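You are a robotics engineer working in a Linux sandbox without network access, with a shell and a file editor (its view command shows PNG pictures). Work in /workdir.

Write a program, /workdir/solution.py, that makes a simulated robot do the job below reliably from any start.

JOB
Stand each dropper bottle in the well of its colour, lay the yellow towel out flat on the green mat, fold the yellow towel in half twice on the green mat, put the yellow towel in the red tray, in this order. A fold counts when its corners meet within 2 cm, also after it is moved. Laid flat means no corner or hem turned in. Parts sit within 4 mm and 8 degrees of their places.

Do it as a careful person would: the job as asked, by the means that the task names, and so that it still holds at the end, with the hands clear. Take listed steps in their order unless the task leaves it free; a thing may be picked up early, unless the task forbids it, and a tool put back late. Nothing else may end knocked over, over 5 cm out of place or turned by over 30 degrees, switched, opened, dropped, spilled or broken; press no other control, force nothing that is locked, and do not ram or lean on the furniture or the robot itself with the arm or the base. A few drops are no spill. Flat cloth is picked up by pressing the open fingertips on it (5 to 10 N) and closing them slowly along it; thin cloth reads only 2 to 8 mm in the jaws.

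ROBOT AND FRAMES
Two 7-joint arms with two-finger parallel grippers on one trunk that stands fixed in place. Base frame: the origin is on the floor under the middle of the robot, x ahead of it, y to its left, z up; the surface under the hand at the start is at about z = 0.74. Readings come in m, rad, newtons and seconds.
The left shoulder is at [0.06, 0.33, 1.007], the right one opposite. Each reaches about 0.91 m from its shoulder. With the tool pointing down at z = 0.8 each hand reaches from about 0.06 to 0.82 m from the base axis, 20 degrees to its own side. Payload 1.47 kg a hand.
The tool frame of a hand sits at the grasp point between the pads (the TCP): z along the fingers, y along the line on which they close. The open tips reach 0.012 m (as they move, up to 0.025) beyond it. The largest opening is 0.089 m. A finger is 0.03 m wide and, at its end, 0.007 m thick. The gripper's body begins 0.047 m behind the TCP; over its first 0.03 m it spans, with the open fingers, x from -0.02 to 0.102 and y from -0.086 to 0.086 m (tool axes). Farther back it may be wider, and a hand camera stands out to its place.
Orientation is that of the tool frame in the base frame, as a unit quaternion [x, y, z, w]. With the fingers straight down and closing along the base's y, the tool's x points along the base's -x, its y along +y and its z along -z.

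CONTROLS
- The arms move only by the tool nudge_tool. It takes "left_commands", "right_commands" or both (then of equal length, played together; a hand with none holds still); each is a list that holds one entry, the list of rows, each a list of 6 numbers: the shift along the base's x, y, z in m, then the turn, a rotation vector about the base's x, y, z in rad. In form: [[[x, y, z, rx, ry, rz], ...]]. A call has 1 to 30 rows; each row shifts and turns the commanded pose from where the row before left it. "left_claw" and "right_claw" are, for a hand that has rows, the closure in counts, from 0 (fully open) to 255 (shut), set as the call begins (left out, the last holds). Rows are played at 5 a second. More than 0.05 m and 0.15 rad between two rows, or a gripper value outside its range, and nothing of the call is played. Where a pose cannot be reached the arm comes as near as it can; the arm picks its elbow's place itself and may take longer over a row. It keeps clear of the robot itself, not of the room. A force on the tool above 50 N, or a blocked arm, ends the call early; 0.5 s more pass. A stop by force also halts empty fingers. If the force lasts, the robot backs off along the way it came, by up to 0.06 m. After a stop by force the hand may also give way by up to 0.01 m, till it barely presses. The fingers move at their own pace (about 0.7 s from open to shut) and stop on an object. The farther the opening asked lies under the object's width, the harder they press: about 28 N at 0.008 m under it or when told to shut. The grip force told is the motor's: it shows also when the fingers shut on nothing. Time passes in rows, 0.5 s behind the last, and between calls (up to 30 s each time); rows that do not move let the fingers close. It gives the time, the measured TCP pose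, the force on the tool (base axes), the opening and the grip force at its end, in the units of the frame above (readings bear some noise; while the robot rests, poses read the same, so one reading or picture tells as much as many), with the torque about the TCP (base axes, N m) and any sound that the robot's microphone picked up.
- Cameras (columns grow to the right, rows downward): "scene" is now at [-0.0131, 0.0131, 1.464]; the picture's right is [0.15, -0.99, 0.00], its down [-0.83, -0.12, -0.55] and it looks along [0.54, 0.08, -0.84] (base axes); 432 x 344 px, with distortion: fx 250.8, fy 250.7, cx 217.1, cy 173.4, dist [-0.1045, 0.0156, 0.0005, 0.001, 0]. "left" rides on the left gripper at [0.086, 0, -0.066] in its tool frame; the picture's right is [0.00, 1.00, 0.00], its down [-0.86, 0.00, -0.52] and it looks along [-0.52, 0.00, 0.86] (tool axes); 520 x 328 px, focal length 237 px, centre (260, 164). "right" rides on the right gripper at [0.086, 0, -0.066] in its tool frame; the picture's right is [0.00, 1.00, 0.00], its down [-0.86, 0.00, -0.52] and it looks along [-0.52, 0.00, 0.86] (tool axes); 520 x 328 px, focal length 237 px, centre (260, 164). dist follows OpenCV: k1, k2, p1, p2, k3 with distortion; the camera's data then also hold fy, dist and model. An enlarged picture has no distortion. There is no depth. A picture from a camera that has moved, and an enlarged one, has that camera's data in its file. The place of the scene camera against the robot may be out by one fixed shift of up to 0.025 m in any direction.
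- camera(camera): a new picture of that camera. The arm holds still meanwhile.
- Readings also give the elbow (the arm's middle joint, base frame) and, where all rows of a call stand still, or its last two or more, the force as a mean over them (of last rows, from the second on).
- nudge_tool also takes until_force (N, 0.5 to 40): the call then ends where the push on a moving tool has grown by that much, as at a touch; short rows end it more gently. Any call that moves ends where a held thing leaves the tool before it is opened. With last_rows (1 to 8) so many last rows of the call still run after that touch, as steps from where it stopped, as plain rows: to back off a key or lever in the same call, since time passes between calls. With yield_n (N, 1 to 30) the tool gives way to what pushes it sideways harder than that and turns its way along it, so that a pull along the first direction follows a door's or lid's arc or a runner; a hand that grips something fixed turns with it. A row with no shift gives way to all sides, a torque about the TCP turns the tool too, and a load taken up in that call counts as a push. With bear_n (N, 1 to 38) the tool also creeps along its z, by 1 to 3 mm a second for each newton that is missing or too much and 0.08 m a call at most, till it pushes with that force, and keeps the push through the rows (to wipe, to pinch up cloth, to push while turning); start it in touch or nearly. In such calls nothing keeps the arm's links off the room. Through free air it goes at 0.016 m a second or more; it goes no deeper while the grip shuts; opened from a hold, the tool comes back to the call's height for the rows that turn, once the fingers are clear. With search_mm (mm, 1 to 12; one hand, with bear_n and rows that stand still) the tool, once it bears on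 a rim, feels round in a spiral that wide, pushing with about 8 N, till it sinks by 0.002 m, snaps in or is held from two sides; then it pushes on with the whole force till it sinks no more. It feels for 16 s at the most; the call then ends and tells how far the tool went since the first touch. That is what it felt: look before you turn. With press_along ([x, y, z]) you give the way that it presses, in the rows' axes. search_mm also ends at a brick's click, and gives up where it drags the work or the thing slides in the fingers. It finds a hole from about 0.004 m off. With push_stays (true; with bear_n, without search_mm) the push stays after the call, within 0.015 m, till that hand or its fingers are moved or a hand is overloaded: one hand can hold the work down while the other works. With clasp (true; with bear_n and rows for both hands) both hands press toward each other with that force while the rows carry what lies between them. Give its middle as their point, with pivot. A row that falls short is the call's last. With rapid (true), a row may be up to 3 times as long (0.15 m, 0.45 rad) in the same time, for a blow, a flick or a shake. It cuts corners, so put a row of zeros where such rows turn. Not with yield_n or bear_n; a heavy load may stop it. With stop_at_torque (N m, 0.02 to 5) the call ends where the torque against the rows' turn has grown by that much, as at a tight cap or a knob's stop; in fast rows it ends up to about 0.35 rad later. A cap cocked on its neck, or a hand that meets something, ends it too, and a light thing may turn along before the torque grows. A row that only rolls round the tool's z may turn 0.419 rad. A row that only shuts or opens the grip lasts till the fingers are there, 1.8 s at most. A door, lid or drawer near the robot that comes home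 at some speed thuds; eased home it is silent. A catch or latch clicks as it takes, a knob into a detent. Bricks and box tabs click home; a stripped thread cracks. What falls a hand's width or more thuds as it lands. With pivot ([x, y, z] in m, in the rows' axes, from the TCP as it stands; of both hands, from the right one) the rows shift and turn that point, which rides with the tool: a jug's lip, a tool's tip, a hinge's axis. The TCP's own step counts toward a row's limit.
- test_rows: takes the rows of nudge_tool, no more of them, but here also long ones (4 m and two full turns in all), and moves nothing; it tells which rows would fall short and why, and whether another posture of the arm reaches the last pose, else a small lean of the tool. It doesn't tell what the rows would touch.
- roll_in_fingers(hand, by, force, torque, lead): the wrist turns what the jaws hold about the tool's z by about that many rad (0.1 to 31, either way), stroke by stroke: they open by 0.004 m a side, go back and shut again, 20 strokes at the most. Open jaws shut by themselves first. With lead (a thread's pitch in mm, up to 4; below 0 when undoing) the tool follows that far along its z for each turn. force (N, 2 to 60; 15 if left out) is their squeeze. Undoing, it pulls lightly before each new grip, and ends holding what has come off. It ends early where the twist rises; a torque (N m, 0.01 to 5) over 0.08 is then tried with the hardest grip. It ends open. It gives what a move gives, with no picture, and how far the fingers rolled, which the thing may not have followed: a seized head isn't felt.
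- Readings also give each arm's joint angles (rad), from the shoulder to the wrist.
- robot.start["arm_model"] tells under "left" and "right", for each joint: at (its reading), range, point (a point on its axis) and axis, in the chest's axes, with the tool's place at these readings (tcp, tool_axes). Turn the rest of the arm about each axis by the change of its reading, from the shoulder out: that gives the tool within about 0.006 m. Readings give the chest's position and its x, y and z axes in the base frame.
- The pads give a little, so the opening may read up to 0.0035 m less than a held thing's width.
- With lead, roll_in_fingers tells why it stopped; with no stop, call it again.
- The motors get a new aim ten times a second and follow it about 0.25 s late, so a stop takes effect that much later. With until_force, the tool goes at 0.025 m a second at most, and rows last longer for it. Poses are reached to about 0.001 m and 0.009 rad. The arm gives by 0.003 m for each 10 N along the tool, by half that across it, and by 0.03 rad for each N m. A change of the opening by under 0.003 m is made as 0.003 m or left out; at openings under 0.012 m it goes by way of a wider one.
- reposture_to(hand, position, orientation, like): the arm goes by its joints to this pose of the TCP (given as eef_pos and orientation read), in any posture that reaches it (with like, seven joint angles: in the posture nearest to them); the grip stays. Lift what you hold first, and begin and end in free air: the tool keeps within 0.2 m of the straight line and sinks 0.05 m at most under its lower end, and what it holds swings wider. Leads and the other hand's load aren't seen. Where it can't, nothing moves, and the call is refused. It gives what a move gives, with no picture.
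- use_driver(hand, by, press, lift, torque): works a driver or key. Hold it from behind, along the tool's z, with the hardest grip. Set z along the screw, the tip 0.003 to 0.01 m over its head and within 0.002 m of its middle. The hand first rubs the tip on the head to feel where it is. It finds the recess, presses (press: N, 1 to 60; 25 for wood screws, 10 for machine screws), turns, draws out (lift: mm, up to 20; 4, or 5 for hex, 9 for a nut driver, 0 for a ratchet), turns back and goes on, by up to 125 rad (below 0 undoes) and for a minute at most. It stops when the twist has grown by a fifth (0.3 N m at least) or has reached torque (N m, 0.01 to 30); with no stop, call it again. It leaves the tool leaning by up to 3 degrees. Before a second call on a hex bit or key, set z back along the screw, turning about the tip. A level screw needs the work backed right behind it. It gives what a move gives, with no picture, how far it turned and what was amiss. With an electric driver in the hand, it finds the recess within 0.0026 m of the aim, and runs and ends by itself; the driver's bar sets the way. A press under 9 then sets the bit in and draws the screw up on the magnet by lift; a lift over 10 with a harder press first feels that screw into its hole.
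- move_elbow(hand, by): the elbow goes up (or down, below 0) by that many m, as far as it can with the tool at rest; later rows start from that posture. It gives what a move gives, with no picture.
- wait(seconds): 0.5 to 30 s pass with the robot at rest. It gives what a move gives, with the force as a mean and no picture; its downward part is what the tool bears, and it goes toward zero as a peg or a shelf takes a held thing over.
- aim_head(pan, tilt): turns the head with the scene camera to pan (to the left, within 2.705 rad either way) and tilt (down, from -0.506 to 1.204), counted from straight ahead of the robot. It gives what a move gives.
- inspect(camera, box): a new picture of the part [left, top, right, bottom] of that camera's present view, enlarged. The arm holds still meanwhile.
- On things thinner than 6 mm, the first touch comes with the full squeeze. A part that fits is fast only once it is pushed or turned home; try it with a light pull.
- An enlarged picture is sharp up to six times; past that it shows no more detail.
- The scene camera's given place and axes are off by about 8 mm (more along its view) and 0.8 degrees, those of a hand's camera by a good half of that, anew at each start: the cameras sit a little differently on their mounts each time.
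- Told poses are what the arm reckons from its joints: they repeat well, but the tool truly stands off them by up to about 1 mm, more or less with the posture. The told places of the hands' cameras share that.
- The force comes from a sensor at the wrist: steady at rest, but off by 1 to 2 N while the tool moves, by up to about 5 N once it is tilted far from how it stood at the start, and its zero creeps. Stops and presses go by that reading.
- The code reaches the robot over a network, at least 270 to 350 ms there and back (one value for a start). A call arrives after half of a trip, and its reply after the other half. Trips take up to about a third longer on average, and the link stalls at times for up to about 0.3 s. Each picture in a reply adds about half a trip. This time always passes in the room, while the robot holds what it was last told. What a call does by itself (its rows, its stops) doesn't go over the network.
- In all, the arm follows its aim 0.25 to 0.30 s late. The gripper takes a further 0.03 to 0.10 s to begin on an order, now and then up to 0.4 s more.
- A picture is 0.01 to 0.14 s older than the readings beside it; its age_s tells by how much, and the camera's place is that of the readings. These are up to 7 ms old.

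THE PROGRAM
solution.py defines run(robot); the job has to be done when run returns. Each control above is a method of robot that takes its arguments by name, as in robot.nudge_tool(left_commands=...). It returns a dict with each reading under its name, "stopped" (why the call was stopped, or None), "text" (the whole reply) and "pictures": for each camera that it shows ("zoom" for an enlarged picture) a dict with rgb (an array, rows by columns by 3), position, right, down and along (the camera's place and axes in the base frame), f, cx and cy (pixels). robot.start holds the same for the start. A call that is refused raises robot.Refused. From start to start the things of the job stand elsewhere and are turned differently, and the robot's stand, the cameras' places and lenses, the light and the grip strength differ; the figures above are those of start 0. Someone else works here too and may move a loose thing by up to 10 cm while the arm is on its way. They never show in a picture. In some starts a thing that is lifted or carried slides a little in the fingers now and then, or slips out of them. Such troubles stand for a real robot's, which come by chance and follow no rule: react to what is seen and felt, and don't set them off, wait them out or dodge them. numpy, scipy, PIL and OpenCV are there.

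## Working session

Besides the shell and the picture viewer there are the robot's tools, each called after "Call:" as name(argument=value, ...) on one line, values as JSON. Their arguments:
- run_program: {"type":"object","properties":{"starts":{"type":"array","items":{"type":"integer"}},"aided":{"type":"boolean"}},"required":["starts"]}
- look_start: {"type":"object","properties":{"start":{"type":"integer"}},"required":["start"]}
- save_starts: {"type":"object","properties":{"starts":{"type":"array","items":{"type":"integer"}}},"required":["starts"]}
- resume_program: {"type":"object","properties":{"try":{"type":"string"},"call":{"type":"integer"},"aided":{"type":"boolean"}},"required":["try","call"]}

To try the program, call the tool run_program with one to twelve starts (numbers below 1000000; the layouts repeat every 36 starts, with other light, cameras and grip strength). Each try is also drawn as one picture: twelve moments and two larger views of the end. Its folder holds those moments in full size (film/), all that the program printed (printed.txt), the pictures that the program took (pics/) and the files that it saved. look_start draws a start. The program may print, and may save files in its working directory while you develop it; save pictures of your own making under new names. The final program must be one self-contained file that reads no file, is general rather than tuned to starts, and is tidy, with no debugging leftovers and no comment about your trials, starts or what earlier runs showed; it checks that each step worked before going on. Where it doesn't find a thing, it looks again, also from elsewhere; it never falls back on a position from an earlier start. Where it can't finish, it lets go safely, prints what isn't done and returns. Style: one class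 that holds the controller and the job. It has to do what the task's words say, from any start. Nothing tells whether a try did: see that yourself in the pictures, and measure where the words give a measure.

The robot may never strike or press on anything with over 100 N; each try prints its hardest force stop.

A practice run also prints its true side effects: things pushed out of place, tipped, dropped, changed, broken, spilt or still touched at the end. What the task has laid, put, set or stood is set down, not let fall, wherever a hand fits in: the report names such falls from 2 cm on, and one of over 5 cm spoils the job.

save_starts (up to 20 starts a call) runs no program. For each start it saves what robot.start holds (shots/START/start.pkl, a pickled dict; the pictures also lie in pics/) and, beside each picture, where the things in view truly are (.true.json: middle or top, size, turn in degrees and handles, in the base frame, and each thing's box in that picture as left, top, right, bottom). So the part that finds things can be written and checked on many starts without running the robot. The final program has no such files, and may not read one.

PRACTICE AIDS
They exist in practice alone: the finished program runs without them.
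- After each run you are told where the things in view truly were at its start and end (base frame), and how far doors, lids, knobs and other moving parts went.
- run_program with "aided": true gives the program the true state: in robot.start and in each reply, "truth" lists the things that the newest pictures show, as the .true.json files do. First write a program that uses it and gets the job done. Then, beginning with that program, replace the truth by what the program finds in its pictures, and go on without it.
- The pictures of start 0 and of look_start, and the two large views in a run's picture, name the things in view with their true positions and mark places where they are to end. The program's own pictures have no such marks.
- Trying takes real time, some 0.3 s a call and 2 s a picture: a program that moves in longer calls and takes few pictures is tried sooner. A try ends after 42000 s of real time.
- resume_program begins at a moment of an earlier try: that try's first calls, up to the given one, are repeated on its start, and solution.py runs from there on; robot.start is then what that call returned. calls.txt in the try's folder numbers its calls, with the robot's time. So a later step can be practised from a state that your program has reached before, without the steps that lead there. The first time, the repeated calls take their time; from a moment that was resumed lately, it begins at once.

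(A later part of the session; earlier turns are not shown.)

```bash
cd /workdir; cp -r src dev/src_028; for k in 0 1 3 4; do echo == $k; grep -v '^   (' runs/028_start$k/log.txt | cut -c1-200; cat runs/028_start$k/printed.txt; done
```

```text
== 0
[30 t=54 r=160] survey True [0.459, 0.075] 0.472 -0.227
[33 t=60 r=180] tray True [0.7, -0.244] [0.7, -0.244, 0.744]
[36 t=63 r=192] seen area 0.0147 at [-0.1, -0.32] [166, 51, 188, 108] stray 14.3 blunt 2.62 | open 0.18 top 0.813 gaps [65, 74, 93, 105, 114, 150]
   plan FAILED [('left', 30), ('right', 30)]
   plan {'right': (15, 3.41, False), 'left': (11, 2.42, True)} cpu 1.0
[37 t=67 r=204] SPREAD c82 a7 apart 0.217 way -1.0
[45 t=90 r=528]   pinch True calls 5 {'l': 0.0042, 'r': 0.0072}
[68 t=129 r=1035] seen area 0.0274 at [0.07, 0.011] [82, 268, 43, 297] stray 114.4 blunt 2.18 | open 0.32 top 0.78 gaps [53, 140, 189, 220, 247, 304]
   plan FAILED [('left', 30), ('right', 30)]
[69 t=135 r=1050] SPREAD c1 d2 apart 0.189 way 1.0
[77 t=161 r=1227]   pinch True calls 4 {'l': 0.0057, 'r': 0.0046}
[98 t=202 r=1639] seen area 0.0344 at [-0.085, -0.066] [47, 329, 236, 259] stray 34.5 blunt 2.28 | open 0.4 top 0.785 gaps [68, 203, 214, 238, 260, 355]
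   plan FAILED [('left', 30), ('right', 30)]
[99 t=207 r=1655] SPREAD d1 a3 apart 0.236 way 1.0
[106 t=232 r=1854]   pinch True calls 4 {'l': 0.0065, 'r': 0.0076}
[127 t=269 r=2185] seen area 0.0567 at [-0.008, 0.016] [257, 245, 201, 227] stray 34.2 blunt 2.36 | open 0.64 top 0.772 gaps [192, 222, 245, 259, 307, 338]
   plan FAILED [('left', 30), ('right', 30)]
[128 t=274 r=2197] SPREAD c2 d1 apart 0.257 way 1.0
[136 t=301 r=2368]   pinch True calls 5 {'l': 0.0027, 'r': 0.0027}
[159 t=342 r=2680] seen area 0.0787 at [-0.033, -0.016] [275, 267, 259, 287] stray 18.6 blunt 2.40 | open 0.9 top 0.763 gaps [260, 266, 266, 288, 352, 409]
[167 t=361 r=2768] SLIDE True [0.06, 0.0]
[174 t=371 r=2797] seen area 0.0839 at [0.017, -0.019] [275, 273, 289, 287] stray 14.6 blunt 2.38 | open 0.96 top 0.756 gaps [263, 271, 288, 292, 372, 414]
[175 t=376 r=2809] SPREAD d2 a3 apart 0.290 way 1.0
[186 t=406 r=2979]   pinch True calls 7 {'l': 0.0068, 'r': 0.0072}
[207 t=446 r=3321] seen area 0.0710 at [-0.03, -0.008] [267, 284, 224, 282] stray 21.1 blunt 2.49 | open 0.81 top 0.771 gaps [211, 269, 283, 284, 366, 374]
[215 t=466 r=3408] SLIDE True [0.06, 0.0]
[220 t=473 r=3430] seen area 0.0861 at [0.004, -0.01] [290, 284, 277, 291] stray 11.4 blunt 2.49 | open 0.98 top 0.759 gaps [264, 285, 292, 292, 391, 410]
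   plan FAILED [('left', 30), ('right', 30)]
[221 t=477 r=3441] SPREAD c2 d1 apart 0.290 way 1.0
[228 t=501 r=3594]   pinch True calls 4 {'l': 0.0057, 'r': 0.0046}
[249 t=538 r=3938] seen area 0.0736 at [-0.034, -0.002] [279, 290, 214, 280] stray 15.2 blunt 2.45 | open 0.83 top 0.762 gaps [215, 276, 279, 281, 339, 399]
[257 t=559 r=4028] SLIDE True [0.06, 0.0]
[262 t=565 r=4054] seen area 0.0778 at [0.018, -0.003] [286, 291, 214, 292] stray 11.9 blunt 2.53 | open 0.88 top 0.768 gaps [213, 277, 283, 294, 345, 406]
   plan FAILED [('left', 30), ('right', 30)]
[263 t=570 r=4066] SPREAD b15 a1 apart 0.278 way -1.0
[270 t=592 r=4198]   pinch True calls 4 {'l': 0.0019, 'r': 0.0057}
[295 t=634 r=4498] seen area 0.0817 at [0.04, -0.003] [278, 268, 293, 294] stray 23.5 blunt 2.01 | open 0.92 top 0.762 gaps [267, 277, 294, 294, 387, 412]
[303 t=655 r=4583] SLIDE True [-0.06, 0.0]
[308 t=661 r=4603] seen area 0.0883 at [-0.007, 0.0] [291, 287, 295, 294] stray 4.3 blunt 2.06 OPEN FLAT | open 0.99 top 0.756 gaps [283, 286, 296, 296, 403, 417]
[309 t=666 r=4615] FOLD1
[316 t=688 r=4757]   pinch True calls 4 {'l': 0.003, 'r': 0.0027}
[323 t=702 r=4874]   laid True
[329 t=710 r=4902] seen area 0.0447 at [0.083, -0.001] [142, 297, 146, 299] stray 6.1 blunt 1.90 HALF | open 0.51 top 0.759 gaps [2, 21, 284, 286, 296, 298]
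[330 t=715 r=4910] FOLD2
[339 t=740 r=5043]   pinch True calls 5 {'r': 0.0061}
[347 t=754 r=5212]   ridge True calls 6 | l [0.549, 0.075, 0.801] F[-1.1, 0.4, -0.3] w0.0042 | r [0.426, 0.074, 0.815] F[1.1, -0.3, -0.2] w0.0027
[354 t=767 r=5376]   laid True
[360 t=777 r=5407] seen area 0.0235 at [0.082, -0.068] [138, 153, 151, 152] stray 8.3 blunt 1.86 QUART | open 0.27 top 0.764 gaps [6, 17, 19, 21, 24, 25]
[369 t=798 r=5458] STOW
[371 t=800 r=5466] tray True [0.7, -0.244] [0.7, -0.244, 0.744]
[371 t=800 r=5466]   lean 0.00 way -57
[387 t=830 r=5740] seen area 0.0226 at [0.239, -0.326] [144, 150, 146, 147] stray 3.5 blunt 1.93 QUART STOWED | open 0.26 top 0.764 gaps [2, 6, 7, 23, 23, 24]
[387 t=830 r=5740] DONE 5
== 1
[29 t=57 r=170] survey True [0.61, 0.025] 0.473 -0.228
[33 t=66 r=200] tray True [0.795, -0.306] [0.794, -0.308, 0.744]
[36 t=70 r=212] seen area 0.0179 at [-0.098, -0.273] [154, 109, 138, 94] stray 26.2 blunt 2.48 | open 0.21 top 0.787 gaps [54, 73, 93, 95, 112, 115]
   plan FAILED [('left', 30), ('right', 30)]
   plan FAILED [('left', 30), ('right', 30)]
   plan FAILED [('left', 30), ('right', 30)]
   plan FAILED [('left', 30), ('right', 30)]
   plan FAILED [('left', 30), ('right', 30)]
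   plan FAILED [('left', 30), ('right', 30)]
   plan FAILED [('left', 30), ('right', 30)]
   plan FAILED [('left', 30), ('right', 30)]
   plan FAILED [('left', 30), ('right', 30)]
   plan FAILED [('left', 30), ('right', 30)]
[45 t=103 r=463]   pinch True calls 7 {'r': 0.0064}
[47 t=110 r=574]   give up | r [0.581, -0.104, 0.776] F[0.0, 0.9, 2.0] w0.0028
[50 t=115 r=609] TRAIL True
[53 t=117 r=621] seen area 0.0251 at [-0.025, -0.041] [146, 151, 107, 177] stray 20.6 blunt 2.72 | open 0.28 top 0.788 gaps [55, 73, 102, 158, 174, 226]
   plan FAILED [('left', 30), ('right', 30)]
[54 t=121 r=632] SPREAD b1 d4 apart 0.176 way 1.0
[61 t=146 r=853]   pinch True calls 4 {'l': 0.006, 'r': 0.0064}
[85 t=188 r=1283] seen area 0.0432 at [-0.084, -0.013] [270, 88, 232, 255] stray 50.0 blunt 3.04 | open 0.5 top 0.788 gaps [38, 230, 260, 274, 284, 314]
   plan FAILED [('left', 30), ('right', 30)]
[86 t=192 r=1295] SPREAD b1 c1 apart 0.272 way -1.0
[94 t=220 r=1466]   pinch True calls 5 {'l': 0.0071, 'r': 0.0023}
[117 t=261 r=1791] seen area 0.0813 at [0.021, 0.005] [292, 275, 280, 294] stray 27.3 blunt 2.07 | open 0.91 top 0.772 gaps [276, 281, 294, 294, 403, 406]
[124 t=280 r=1885] SLIDE True [-0.06, 0.0]
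[129 t=287 r=1914] seen area 0.0890 at [-0.024, 0.004] [294, 292, 293, 296] stray 4.7 blunt 1.93 OPEN | open 1.0 top 0.75 gaps [293, 293, 295, 297, 416, 417]
[136 t=308 r=2004] SLIDE True [0.024, -0.004]
[141 t=315 r=2030] seen area 0.0882 at [0.003, 0.003] [293, 293, 291, 293] stray 7.1 blunt 1.94 OPEN FLAT | open 0.99 top 0.75 gaps [293, 294, 295, 295, 414, 419]
[142 t=319 r=2038] FOLD1
[151 t=343 r=2197]   pinch True calls 5 {'l': 0.0028, 'r': 0.0028}
[158 t=356 r=2329]   laid True
[164 t=365 r=2353] seen area 0.0452 at [-0.037, -0.0] [145, 300, 146, 300] stray 4.9 blunt 1.80 HALF | open 0.5 top 0.752 gaps [3, 5, 294, 296, 299, 301]
[165 t=369 r=2360] FOLD2
[174 t=394 r=2528]   pinch True calls 5 {'r': 0.006}
[179 t=402 r=2639]   ridge True calls 3 | l [0.583, 0.026, 0.798] F[-0.1, 0.2, -0.4] w0.0048 | r [0.456, 0.025, 0.816] F[0.7, -0.3, 0.1] w0.0028
[186 t=416 r=2779]   laid True
[192 t=427 r=2811] seen area 0.0235 at [-0.062, -0.032] [146, 152, 151, 149] stray 5.7 blunt 1.96 QUART | open 0.26 top 0.757 gaps [7, 8, 8, 12, 12, 12]
[201 t=448 r=2864] STOW
[203 t=452 r=2876] tray True [0.796, -0.305] [0.794, -0.308, 0.744]
[203 t=452 r=2876]   lean 0.54 way -61
[219 t=486 r=3215] seen area 0.0230 at [0.184, -0.328] [148, 150, 147, 151] stray 2.8 blunt 1.76 QUART STOWED | open 0.26 top 0.758 gaps [4, 5, 6, 7, 7, 7]
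[219 t=486 r=3215] DONE 5
[221 t=489 r=3223] tray True [0.797, -0.306] [0.794, -0.308, 0.744]
[223 t=493 r=3233] seen NONE open 0.26 top 0.758 gaps [4, 5, 6, 7, 7, 7]
[229 t=503 r=3258] seen area 0.0231 at [0.185, -0.328] [148, 151, 147, 151] stray 3.4 blunt 1.87 QUART STOWED | open 0.26 top 0.758 gaps [4, 5, 6, 7, 7, 7]
   plan FAILED [('left', 30), ('right', 30)]
   plan FAILED [('left', 30), ('right', 30)]
   plan FAILED [('left', 30), ('right', 30)]
   plan FAILED [('left', 30), ('right', 30)]
   plan FAILED [('left', 30), ('right', 30)]
   plan FAILED [('left', 30), ('right', 30)]
   plan FAILED [('left', 30), ('right', 30)]
   plan FAILED [('left', 30), ('right', 30)]
   plan FAILED [('left', 30), ('right', 30)]
   plan FAILED [('left', 30), ('right', 30)]
   plan FAILED [('right', 90)]
[230 t=507 r=3273] TRAIL False
   plan FAILED [('right', 90)]
[230 t=507 r=3273] TRAIL False
   plan FAILED [('right', 90)]
[230 t=507 r=3273] TRAIL False
   plan FAILED [('right', 90)]
[230 t=507 r=3274] TRAIL False
[230 t=507 r=3274] FETCH
   plan FAILED [('right', 12)]
[230 t=507 r=3274] TRAIL False
[236 t=522 r=3310] seen area 0.0231 at [0.185, -0.328] [147, 150, 148, 152] stray 4.2 blunt 1.87 QUART STOWED | open 0.26 top 0.758 gaps [4, 5, 6, 7, 7, 7]
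   plan FAILED [('left', 30), ('right', 30)]
   plan FAILED [('left', 30), ('right', 30)]
   plan FAILED [('left', 30), ('right', 30)]
   plan FAILED [('left', 30), ('right', 30)]
   plan FAILED [('left', 30), ('right', 30)]
   plan FAILED [('left', 30), ('right', 30)]
   plan FAILED [('left', 30), ('right', 30)]
   plan FAILED [('left', 30), ('right', 30)]
   plan FAILED [('left', 30), ('right', 30)]
   plan FAILED [('left', 30), ('right', 30)]
   plan FAILED [('right', 90)]
[237 t=526 r=3323] TRAIL False
   plan FAILED [('right', 90)]
[237 t=526 r=3323] TRAIL False
   plan FAILED [('right', 90)]
[237 t=526 r=3324] TRAIL False
   plan FAILED [('right', 90)]
[237 t=526 r=3324] TRAIL False
[237 t=526 r=3324] FETCH
   plan FAILED [('right', 12)]
[237 t=526 r=3325] TRAIL False
[242 t=541 r=3363] seen area 0.0231 at [0.185, -0.328] [147, 151, 147, 151] stray 3.9 blunt 1.86 QUART STOWED | open 0.26 top 0.758 gaps [4, 5, 6, 7, 7, 7]
   plan FAILED [('left', 30), ('right', 30)]
   plan FAILED [('left', 30), ('right', 30)]
   plan FAILED [('left', 30), ('right', 30)]
   plan FAILED [('left', 30), ('right', 30)]
   plan FAILED [('left', 30), ('right', 30)]
   plan FAILED [('left', 30), ('right', 30)]
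   plan FAILED [('left', 30), ('right', 30)]
   plan FAILED [('left', 30), ('right', 30)]
   plan FAILED [('left', 30), ('right', 30)]
   plan FAILED [('left', 30), ('right', 30)]
   plan FAILED [('right', 90)]
[243 t=545 r=3381] TRAIL False
   plan FAILED [('right', 90)]
[243 t=545 r=3381] TRAIL False
   plan FAILED [('right', 90)]
[243 t=545 r=3382] TRAIL False
   plan FAILED [('right', 90)]
[243 t=545 r=3383] TRAIL False
[243 t=545 r=3383] FETCH
   plan FAILED [('right', 12)]
[243 t=545 r=3383] TRAIL False
[249 t=561 r=3428] seen area 0.0231 at [0.185, -0.328] [148, 150, 147, 151] stray 3.7 blunt 1.87 QUART STOWED | open 0.26 top 0.758 gaps [4, 5, 6, 7, 7, 7]
   plan FAILED [('left', 30), ('right', 30)]
   plan FAILED [('left', 30), ('right', 30)]
   plan FAILED [('left', 30), ('right', 30)]
   plan FAILED [('left', 30), ('right', 30)]
   plan FAILED [('left', 30), ('right', 30)]
   plan FAILED [('left', 30), ('right', 30)]
   plan FAILED [('left', 30), ('right', 30)]
   plan FAILED [('left', 30), ('right', 30)]
   plan FAILED [('left', 30), ('right', 30)]
   plan FAILED [('left', 30), ('right', 30)]
   plan FAILED [('right', 90)]
[250 t=566 r=3442] TRAIL False
   plan FAILED [('right', 90)]
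[250 t=566 r=3443] TRAIL False
   plan FAILED [('right', 90)]
[250 t=566 r=3443] TRAIL False
   plan FAILED [('right', 90)]
[250 t=566 r=3444] TRAIL False
[250 t=566 r=3444] FETCH
   plan FAILED [('right', 12)]
[250 t=566 r=3444] TRAIL False
[255 t=581 r=3483] seen area 0.0231 at [0.185, -0.328] [148, 150, 148, 151] stray 3.8 blunt 1.89 QUART STOWED | open 0.26 top 0.758 gaps [4, 5, 6, 7, 7, 7]
   plan FAILED [('left', 30), ('right', 30)]
   plan FAILED [('left', 30), ('right', 30)]
   plan FAILED [('left', 30), ('right', 30)]
   plan FAILED [('left', 30), ('right', 30)]
   plan FAILED [('left', 30), ('right', 30)]
   plan FAILED [('left', 30), ('right', 30)]
   plan FAILED [('left', 30), ('right', 30)]
   plan FAILED [('left', 30), ('right', 30)]
   plan FAILED [('left', 30), ('right', 30)]
   plan FAILED [('left', 30), ('right', 30)]
   plan FAILED [('right', 90)]
[256 t=586 r=3497] TRAIL False
   plan FAILED [('right', 90)]
[256 t=586 r=3497] TRAIL False
   plan FAILED [('right', 90)]
[256 t=586 r=3497] TRAIL False
   plan FAILED [('right', 90)]
[256 t=586 r=3498] TRAIL False
[256 t=586 r=3498] FETCH
   plan FAILED [('right', 12)]
[256 t=586 r=3498] TRAIL False
[262 t=600 r=3544] seen area 0.0231 at [0.185, -0.328] [147, 150, 148, 151] stray 3.9 blunt 1.86 QUART STOWED | open 0.26 top 0.758 gaps [4, 5, 6, 7, 7, 7]
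   plan FAILED [('left', 30), ('right', 30)]
   plan FAILED [('left', 30), ('right', 30)]
   plan FAILED [('left', 30), ('right', 30)]
   plan FAILED [('left', 30), ('right', 30)]
   plan FAILED [('left', 30), ('right', 30)]
   plan FAILED [('left', 30), ('right', 30)]
   plan FAILED [('left', 30), ('right', 30)]
   plan FAILED [('left', 30), ('right', 30)]
   plan FAILED [('left', 30), ('right', 30)]
   plan FAILED [('left', 30), ('right', 30)]
   plan FAILED [('right', 90)]
[263 t=604 r=3556] TRAIL False
   plan FAILED [('right', 90)]
[263 t=604 r=3557] TRAIL False
   plan FAILED [('right', 90)]
[263 t=604 r=3557] TRAIL False
   plan FAILED [('right', 90)]
[263 t=604 r=3558] TRAIL False
[263 t=604 r=3558] FETCH
   plan FAILED [('right', 12)]
[263 t=604 r=3558] TRAIL False
[268 t=619 r=3599] seen area 0.0231 at [0.186, -0.328] [147, 151, 147, 151] stray 3.6 blunt 1.87 QUART STOWED | open 0.26 top 0.758 gaps [4, 5, 6, 7, 7, 7]
   plan FAILED [('left', 30), ('right', 30)]
   plan FAILED [('left', 30), ('right', 30)]
   plan FAILED [('left', 30), ('right', 30)]
   plan FAILED [('left', 30), ('right', 30)]
   plan FAILED [('left', 30), ('right', 30)]
   plan FAILED [('left', 30), ('right', 30)]
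   plan FAILED [('left', 30), ('right', 30)]
   plan FAILED [('left', 30), ('right', 30)]
   plan FAILED [('left', 30), ('right', 30)]
   plan FAILED [('left', 30), ('right', 30)]
   plan FAILED [('right', 90)]
[269 t=624 r=3614] TRAIL False
   plan FAILED [('right', 90)]
[269 t=624 r=3614] TRAIL False
   plan FAILED [('right', 90)]
[269 t=624 r=3614] TRAIL False
   plan FAILED [('right', 90)]
[269 t=624 r=3615] TRAIL False
[269 t=624 r=3615] FETCH
   plan FAILED [('right', 12)]
[269 t=624 r=3615] TRAIL False
[275 t=638 r=3655] seen area 0.0231 at [0.185, -0.328] [148, 150, 147, 151] stray 3.8 blunt 1.91 QUART STOWED | open 0.26 top 0.758 gaps [4, 5, 6, 7, 7, 7]
   plan FAILED [('left', 30), ('right', 30)]
   plan FAILED [('left', 30), ('right', 30)]
   plan FAILED [('left', 30), ('right', 30)]
   plan FAILED [('left', 30), ('right', 30)]
   plan FAILED [('left', 30), ('right', 30)]
   plan FAILED [('left', 30), ('right', 30)]
   plan FAILED [('left', 30), ('right', 30)]
   plan FAILED [('left', 30), ('right', 30)]
   plan FAILED [('left', 30), ('right', 30)]
   plan FAILED [('left', 30), ('right', 30)]
   plan FAILED [('right', 90)]
[276 t=642 r=3669] TRAIL False
   plan FAILED [('right', 90)]
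[276 t=642 r=3669] TRAIL False
   plan FAILED [('right', 90)]
[276 t=642 r=3670] TRAIL False
   plan FAILED [('right', 90)]
[276 t=642 r=3671] TRAIL False
< truncated lines 275-1000 >
...lse
[490 t=1277 r=5468] FETCH
   plan FAILED [('right', 12)]
[490 t=1277 r=5468] TRAIL False
[496 t=1293 r=5511] seen area 0.0231 at [0.185, -0.328] [147, 150, 148, 151] stray 3.9 blunt 1.88 QUART STOWED | open 0.26 top 0.758 gaps [4, 5, 6, 7, 7, 7]
   plan FAILED [('left', 30), ('right', 30)]
   plan FAILED [('left', 30), ('right', 30)]
   plan FAILED [('left', 30), ('right', 30)]
   plan FAILED [('left', 30), ('right', 30)]
   plan FAILED [('left', 30), ('right', 30)]
   plan FAILED [('left', 30), ('right', 30)]
   plan FAILED [('left', 30), ('right', 30)]
   plan FAILED [('left', 30), ('right', 30)]
   plan FAILED [('left', 30), ('right', 30)]
   plan FAILED [('left', 30), ('right', 30)]
   plan FAILED [('right', 90)]
[497 t=1297 r=5525] TRAIL False
   plan FAILED [('right', 90)]
[497 t=1297 r=5526] TRAIL False
   plan FAILED [('right', 90)]
[497 t=1297 r=5526] TRAIL False
   plan FAILED [('right', 90)]
[497 t=1297 r=5527] TRAIL False
[497 t=1297 r=5527] FETCH
   plan FAILED [('right', 12)]
[497 t=1297 r=5527] TRAIL False
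[502 t=1312 r=5564] seen area 0.0231 at [0.185, -0.328] [148, 150, 148, 151] stray 3.7 blunt 1.88 QUART STOWED | open 0.26 top 0.758 gaps [4, 5, 6, 7, 7, 7]
   plan FAILED [('left', 30), ('right', 30)]
   plan FAILED [('left', 30), ('right', 30)]
   plan FAILED [('left', 30), ('right', 30)]
   plan FAILED [('left', 30), ('right', 30)]
   plan FAILED [('left', 30), ('right', 30)]
   plan FAILED [('left', 30), ('right', 30)]
   plan FAILED [('left', 30), ('right', 30)]
   plan FAILED [('left', 30), ('right', 30)]
   plan FAILED [('left', 30), ('right', 30)]
   plan FAILED [('left', 30), ('right', 30)]
   plan FAILED [('right', 90)]
[503 t=1316 r=5578] TRAIL False
   plan FAILED [('right', 90)]
[503 t=1316 r=5579] TRAIL False
   plan FAILED [('right', 90)]
[503 t=1316 r=5579] TRAIL False
   plan FAILED [('right', 90)]
[503 t=1316 r=5580] TRAIL False
[503 t=1316 r=5580] FETCH
   plan FAILED [('right', 12)]
[503 t=1316 r=5580] TRAIL False
[509 t=1331 r=5616] seen area 0.0231 at [0.185, -0.328] [148, 150, 147, 151] stray 3.9 blunt 1.89 QUART STOWED | open 0.26 top 0.758 gaps [4, 5, 6, 7, 7, 7]
   plan FAILED [('left', 30), ('right', 30)]
   plan FAILED [('left', 30), ('right', 30)]
   plan FAILED [('left', 30), ('right', 30)]
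   plan FAILED [('left', 30), ('right', 30)]
   plan FAILED [('left', 30), ('right', 30)]
   plan FAILED [('left', 30), ('right', 30)]
   plan FAILED [('left', 30), ('right', 30)]
   plan FAILED [('left', 30), ('right', 30)]
   plan FAILED [('left', 30), ('right', 30)]
   plan FAILED [('left', 30), ('right', 30)]
   plan FAILED [('right', 90)]
[510 t=1334 r=5629] TRAIL False
   plan FAILED [('right', 90)]
[510 t=1334 r=5629] TRAIL False
   plan FAILED [('right', 90)]
[510 t=1334 r=5629] TRAIL False
   plan FAILED [('right', 90)]
[510 t=1334 r=5630] TRAIL False
[510 t=1334 r=5630] FETCH
   plan FAILED [('right', 12)]
[510 t=1334 r=5630] TRAIL False
[515 t=1349 r=5668] seen area 0.0231 at [0.185, -0.328] [147, 151, 147, 152] stray 4.1 blunt 1.86 QUART STOWED | open 0.26 top 0.758 gaps [4, 5, 6, 7, 7, 7]
   plan FAILED [('left', 30), ('right', 30)]
   plan FAILED [('left', 30), ('right', 30)]
   plan FAILED [('left', 30), ('right', 30)]
   plan FAILED [('left', 30), ('right', 30)]
   plan FAILED [('left', 30), ('right', 30)]
   plan FAILED [('left', 30), ('right', 30)]
   plan FAILED [('left', 30), ('right', 30)]
   plan FAILED [('left', 30), ('right', 30)]
   plan FAILED [('left', 30), ('right', 30)]
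   plan FAILED [('left', 30), ('right', 30)]
   plan FAILED [('right', 90)]
[516 t=1353 r=5683] TRAIL False
   plan FAILED [('right', 90)]
[516 t=1353 r=5683] TRAIL False
   plan FAILED [('right', 90)]
[516 t=1353 r=5683] TRAIL False
   plan FAILED [('right', 90)]
[516 t=1353 r=5684] TRAIL False
[516 t=1353 r=5684] FETCH
   plan FAILED [('right', 12)]
[516 t=1353 r=5684] TRAIL False
[522 t=1368 r=5725] seen area 0.0231 at [0.185, -0.328] [147, 150, 148, 151] stray 3.6 blunt 1.84 QUART STOWED | open 0.26 top 0.758 gaps [4, 5, 6, 7, 7, 7]
[522 t=1368 r=5725] DONE 1
== 3
[30 t=58 r=169] survey True [0.51, 0.026] 0.473 -0.228
[33 t=63 r=187] tray True [0.649, -0.283] [0.65, -0.285, 0.744]
[36 t=67 r=202] seen area 0.0159 at [-0.105, -0.246] [162, 95, 150, 98] stray 25.0 blunt 3.00 | open 0.19 top 0.804 gaps [67, 72, 95, 98, 117, 126]
   plan FAILED [('left', 30), ('right', 30)]
   plan FAILED [('left', 30), ('right', 30)]
   plan FAILED [('left', 30), ('right', 30)]
[37 t=70 r=216] SPREAD c97 a3 apart 0.204 way -1.0
[46 t=101 r=497]   pinch True calls 6 {'l': 0.0108, 'r': 0.0076}
[47 t=103 r=528]   give up | l [0.448, -0.187, 0.775] F[-1.3, -1.8, 5.1] w0.0065 | r [0.346, -0.241, 0.773] F[1.2, 1.2, 2.9] w0.0061
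[50 t=109 r=600]   spread FAILED | l [0.449, -0.184, 0.938] F[0.1, -0.2, 0.2] w0.0503 | r [0.344, -0.242, 0.938] F[0.3, 0.3, 0.1] w0.05
[56 t=122 r=646] seen area 0.0143 at [-0.11, -0.248] [140, 106, 155, 80] stray 27.2 blunt 2.18 | open 0.17 top 0.799 gaps [33, 71, 82, 100, 101, 112]
   plan FAILED [('left', 30), ('right', 30)]
   plan {'left': (18, 3.5, True), 'right': (6, 1.18, False)} cpu 2.7
[57 t=125 r=654] SPREAD d1 c50 apart 0.156 way 1.0
[67 t=151 r=941]   pinch True calls 7 {'l': 0.0029, 'r': 0.0108}
   plan FAILED [('left', 3)]
[88 t=190 r=1423] seen area 0.0335 at [-0.07, 0.01] [204, 174, 99, 210] stray 39.9 blunt 2.77 | open 0.38 top 0.786 gaps [61, 139, 195, 196, 204, 207]
[89 t=194 r=1438] SPREAD a26 b1 apart 0.228 way -1.0
[96 t=220 r=1606]   pinch True calls 4 {'l': 0.0068, 'r': 0.0068}
[120 t=264 r=2048] seen area 0.0198 at [0.113, 0.024] [83, 269, 6, 247] stray 50.8 blunt 2.94 | open 0.24 top 0.784 gaps [40, 111, 117, 188, 200, 222]
   plan FAILED [('left', 30), ('right', 30)]
[121 t=269 r=2059] SPREAD c1 b27 apart 0.204 way 1.0
[129 t=290 r=2237]   pinch True calls 5 {'l': 0.0061, 'r': 0.0065}
[150 t=325 r=2651] seen area 0.0353 at [-0.042, 0.019] [91, 199, 210, 254] stray 34.7 blunt 2.68 | open 0.4 top 0.769 gaps [93, 94, 136, 187, 199, 244]
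   plan FAILED [('left', 30), ('right', 30)]
[151 t=329 r=2665] SPREAD d91 c2 apart 0.201 way -1.0
[161 t=357 r=2872]   pinch True calls 6 {'l': 0.0072, 'r': 0.0072}
[162 t=359 r=2895]   give up | l [0.44, 0.156, 0.835] F[-0.1, 0.2, 0.1] w0.0025 | r [0.535, -0.002, 0.83] F[0.2, -0.1, -0.3] w0.0
[169 t=373 r=3048]   spread FAILED | l [0.513, 0.129, 0.939] F[0.1, -0.2, 0.2] w0.05 | r [0.33, -0.4, 1.11] F[0.4, -0.2, 0.1] w0.0496
[173 t=379 r=3068] seen area 0.0286 at [-0.041, 0.019] [183, 109, 226, 135] stray 45.7 blunt 2.97 | open 0.33 top 0.791 gaps [45, 54, 96, 198, 212, 249]
   plan FAILED [('left', 30), ('right', 30)]
[174 t=383 r=3081] SPREAD c2 b32 apart 0.227 way -1.0
[184 t=414 r=3308]   pinch True calls 6 {'l': 0.0015, 'r': 0.0065}
[208 t=458 r=3715] seen area 0.0248 at [0.086, -0.044] [36, 342, 11, 324] stray 124.6 blunt 2.57 | open 0.29 top 0.781 gaps [33, 205, 208, 226, 234, 305]
   plan FAILED [('left', 30), ('right', 30)]
[209 t=463 r=3729] SPREAD d8 c2 apart 0.239 way 1.0
[217 t=489 r=3960]   pinch True calls 5 {'l': 0.0084, 'r': 0.0055}
[238 t=528 r=4375] seen area 0.0302 at [-0.053, -0.028] [45, 297, 185, 223] stray 17.9 blunt 2.37 | open 0.35 top 0.784 gaps [32, 172, 190, 202, 203, 299]
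   plan FAILED [('left', 30), ('right', 30)]
[239 t=532 r=4385] SPREAD d36 c12 apart 0.245 way 1.0
[247 t=559 r=4586]   pinch True calls 5 {'l': 0.0084, 'r': 0.0072}
[269 t=599 r=4946] seen area 0.0379 at [-0.063, -0.011] [171, 182, 212, 205] stray 39.9 blunt 2.97 | open 0.43 top 0.782 gaps [127, 200, 208, 208, 213, 307]
   plan FAILED [('left', 30), ('right', 30)]
[270 t=603 r=4956] SPREAD c2 b2 apart 0.212 way 1.0
[277 t=627 r=5078]   pinch True calls 4 {'l': 0.0029, 'r': 0.0032}
[298 t=666 r=5413] seen area 0.0824 at [-0.032, -0.007] [288, 281, 265, 288] stray 9.8 blunt 2.21 | open 0.93 top 0.756 gaps [266, 279, 285, 288, 383, 408]
[305 t=685 r=5492] SLIDE True [0.06, 0.0]
[312 t=694 r=5525] seen area 0.0863 at [0.019, -0.008] [290, 284, 292, 287] stray 6.4 blunt 2.41 | open 0.98 top 0.756 gaps [280, 285, 287, 292, 395, 414]
   plan {'right': (5, 0.45, True), 'left': (3, 6.34, True)} cpu 1.4
[313 t=698 r=5535] SPREAD a0 b1 apart 0.292 way -1.0
[323 t=721 r=5638]   pinch True calls 6 {'l': 0.0025, 'r': 0.0029}
[347 t=765 r=6023] seen area 0.0756 at [0.039, -0.031] [251, 291, 248, 289] stray 9.8 blunt 2.55 | open 0.85 top 0.766 gaps [249, 249, 286, 291, 380, 382]
[354 t=783 r=6110] SLIDE True [-0.06, 0.0]
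[362 t=794 r=6143] seen area 0.0891 at [0.003, -0.028] [289, 290, 296, 291] stray 8.5 blunt 2.55 | open 1.0 top 0.754 gaps [285, 288, 290, 293, 407, 410]
   plan {'right': (15, 4.91, False), 'left': (25, 1.17, True)} cpu 1.2
[363 t=799 r=6154] SPREAD b3 c1 apart 0.296 way -1.0
[371 t=824 r=6285]   pinch True calls 4 {'l': 0.0021, 'r': 0.0029}
[395 t=864 r=6606] seen area 0.0817 at [0.033, -0.021] [264, 274, 291, 288] stray 18.4 blunt 2.51 | open 0.92 top 0.77 gaps [266, 271, 285, 286, 375, 407]
[395 t=864 r=6606] HALT
== 4
[29 t=54 r=162] survey True [0.66, 0.125] 0.472 -0.225
[33 t=62 r=188] tray True [0.841, -0.21] [0.841, -0.21, 0.744]
[36 t=65 r=199] seen area 0.0182 at [-0.087, -0.284] [161, 118, 144, 89] stray 27.8 blunt 2.47 | open 0.21 top 0.788 gaps [67, 69, 93, 97, 98, 122]
   plan FAILED [('left', 30), ('right', 30)]
[37 t=68 r=208] SPREAD c92 a5 apart 0.200 way 1.0
[44 t=88 r=391]   pinch True calls 5 {'l': 0.0065, 'r': 0.0067}
[65 t=124 r=908] seen area 0.0202 at [-0.113, -0.008] [90, 204, 40, 241] stray 41.5 blunt 2.96 | open 0.23 top 0.799 gaps [67, 79, 118, 145, 150, 195]
   plan FAILED [('left', 30), ('right', 30)]
[66 t=128 r=923] SPREAD c59 a1 apart 0.217 way 1.0
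[73 t=145 r=1055]   pinch True calls 4 {'l': 0.0089, 'r': 0.0049}
[94 t=181 r=1506] seen area 0.0301 at [-0.108, 0.022] [300, 198, 245, 17] stray 17.2 blunt 2.38 | open 0.35 top 0.778 gaps [61, 72, 132, 245, 248, 253]
   plan FAILED [('left', 30), ('right', 30)]
[95 t=185 r=1518] SPREAD c80 d0 apart 0.199 way -1.0
[103 t=205 r=1626]   pinch True calls 4 {'l': 0.0032, 'r': 0.0024}
[125 t=244 r=2015] seen area 0.0593 at [-0.037, -0.014] [134, 297, 268, 249] stray 17.6 blunt 1.92 | open 0.67 top 0.769 gaps [137, 250, 272, 279, 320, 335]
   plan FAILED [('left', 30), ('right', 30)]
[126 t=249 r=2029] SPREAD a3 d2 apart 0.269 way 1.0
[133 t=274 r=2178]   pinch True calls 4 {'l': 0.0035, 'r': 0.0027}
[155 t=312 r=2532] seen area 0.0764 at [-0.041, 0.005] [263, 290, 223, 287] stray 22.3 blunt 2.07 | open 0.87 top 0.772 gaps [250, 259, 265, 291, 353, 398]
[162 t=334 r=2601] SLIDE True [0.06, 0.0]
[169 t=343 r=2629] seen area 0.0858 at [0.001, -0.0] [282, 293, 281, 277] stray 11.7 blunt 2.02 | open 0.97 top 0.753 gaps [279, 283, 284, 292, 396, 408]
[177 t=364 r=2724] SLIDE True [-0.06, 0.0]
[184 t=372 r=2753] seen area 0.0865 at [-0.053, 0.001] [286, 289, 288, 286] stray 8.8 blunt 2.05 OPEN | open 0.98 top 0.752 gaps [288, 288, 289, 289, 404, 413]
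[192 t=395 r=2834] SLIDE True [0.056, -0.002]
[197 t=402 r=2856] seen area 0.0872 at [0.005, -0.002] [288, 292, 284, 287] stray 9.9 blunt 2.01 | open 0.98 top 0.751 gaps [286, 289, 291, 292, 407, 412]
[205 t=423 r=2947] SLIDE True [-0.06, 0.0]
[210 t=429 r=2967] seen area 0.0875 at [-0.052, 0.0] [287, 288, 286, 292] stray 7.5 blunt 2.07 OPEN | open 0.98 top 0.751 gaps [288, 289, 290, 295, 409, 413]
[217 t=448 r=3046] SLIDE True [0.052, -0.001]
[222 t=456 r=3074] seen area 0.0877 at [0.005, -0.0] [287, 292, 287, 290] stray 9.5 blunt 2.04 | open 0.98 top 0.751 gaps [289, 289, 291, 292, 409, 412]
[229 t=474 r=3168] SLIDE True [-0.06, 0.0]
[234 t=480 r=3197] seen area 0.0876 at [-0.053, -0.0] [287, 287, 288, 291] stray 7.3 blunt 2.10 | open 0.98 top 0.75 gaps [288, 290, 290, 295, 409, 413]
   plan FAILED [('left', 30), ('right', 30)]
[235 t=484 r=3210] SPREAD b1 c0 apart 0.288 way -1.0
[245 t=512 r=3384]   pinch True calls 6 {'l': 0.0059, 'r': 0.0027}
[266 t=549 r=3719] seen area 0.0810 at [-0.051, -0.004] [262, 281, 295, 280] stray 17.5 blunt 1.94 | open 0.91 top 0.767 gaps [264, 277, 282, 287, 373, 411]
[273 t=566 r=3797] SLIDE True [-0.039, 0.0]
[280 t=574 r=3821] seen area 0.0876 at [-0.074, -0.004] [291, 293, 294, 280] stray 15.1 blunt 2.15 | open 0.99 top 0.753 gaps [281, 283, 293, 294, 393, 420]
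   plan FAILED [('left', 30), ('right', 30)]
[281 t=579 r=3839] SPREAD a3 d12 apart 0.279 way 1.0
[290 t=606 r=4023]   pinch True calls 5 {'l': 0.0024, 'r': 0.0043}
[312 t=643 r=4334] seen area 0.0818 at [-0.042, -0.002] [256, 296, 282, 284] stray 14.2 blunt 2.45 | open 0.92 top 0.763 gaps [256, 273, 285, 298, 389, 397]
[319 t=665 r=4416] SLIDE True [0.06, 0.0]
[326 t=674 r=4448] seen area 0.0881 at [0.006, -0.002] [288, 295, 287, 287] stray 7.8 blunt 2.42 | open 0.99 top 0.752 gaps [284, 289, 291, 297, 408, 414]
[334 t=695 r=4523] SLIDE True [-0.06, 0.0]
[339 t=701 r=4540] seen area 0.0886 at [-0.05, -0.003] [291, 293, 294, 281] stray 12.9 blunt 2.48 | open 1.0 top 0.752 gaps [286, 290, 292, 295, 406, 417]
   plan FAILED [('left', 30), ('right', 30)]
[340 t=705 r=4550] SPREAD b1 c1 apart 0.293 way -1.0
[349 t=727 r=4658]   pinch True calls 5 {'l': 0.0027, 'r': 0.0027}
[370 t=763 r=4935] seen area 0.0779 at [-0.054, -0.012] [218, 295, 287, 292] stray 8.2 blunt 2.55 | open 0.88 top 0.771 gaps [220, 289, 292, 296, 364, 408]
[377 t=780 r=4997] SLIDE True [-0.044, 0.0]
[382 t=786 r=5014] seen area 0.0846 at [-0.074, -0.008] [254, 294, 286, 293] stray 11.8 blunt 2.49 | open 0.96 top 0.767 gaps [255, 291, 293, 297, 387, 415]
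   plan FAILED [('left', 30), ('right', 30)]
[383 t=790 r=5026] SPREAD a3 d5 apart 0.284 way 1.0
[391 t=815 r=5158]   pinch True calls 5 {'l': 0.0032, 'r': 0.0027}
[414 t=852 r=5453] seen area 0.0835 at [-0.035, -0.002] [290, 296, 285, 275] stray 19.6 blunt 2.15 | open 0.95 top 0.759 gaps [276, 286, 292, 297, 406, 408]
[421 t=873 r=5533] SLIDE True [0.06, 0.0]
[428 t=882 r=5564] seen area 0.0880 at [0.016, -0.002] [291, 296, 289, 288] stray 5.4 blunt 1.98 OPEN FLAT | open 0.99 top 0.749 gaps [289, 291, 292, 297, 413, 414]
[429 t=887 r=5574] FOLD1
[438 t=911 r=5743]   pinch True calls 5 {'l': 0.0027, 'r': 0.0027}
[445 t=923 r=5870]   laid True
[451 t=932 r=5895] seen area 0.0449 at [-0.046, -0.001] [145, 298, 146, 299] stray 4.0 blunt 1.80 HALF | open 0.5 top 0.757 gaps [4, 12, 287, 288, 295, 296]
[452 t=936 r=5904] FOLD2
[460 t=955 r=6006]   pinch True calls 4 {'r': 0.0035}
[465 t=963 r=6118]   ridge True calls 3 | l [0.623, 0.122, 0.798] F[-0.1, -0.3, 0.8] w0.0041 | r [0.5, 0.124, 0.814] F[0.8, -0.2, 0.8] w0.0032
[472 t=976 r=6265]   laid True
[478 t=986 r=6294] seen area 0.0237 at [-0.087, -0.086] [136, 155, 150, 149] stray 8.7 blunt 2.42 QUART | open 0.26 top 0.763 gaps [8, 9, 9, 10, 14, 15]
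[487 t=1007 r=6345] STOW
[489 t=1011 r=6354] tray True [0.841, -0.21] [0.841, -0.21, 0.744]
[489 t=1011 r=6355]   lean 0.54 way -76
[505 t=1044 r=6600] seen area 0.0233 at [0.176, -0.332] [142, 154, 145, 145] stray 11.0 blunt 2.09 | open 0.27 top 0.77 gaps [9, 12, 15, 17, 26, 30]
[505 t=1044 r=6600] HALT
```

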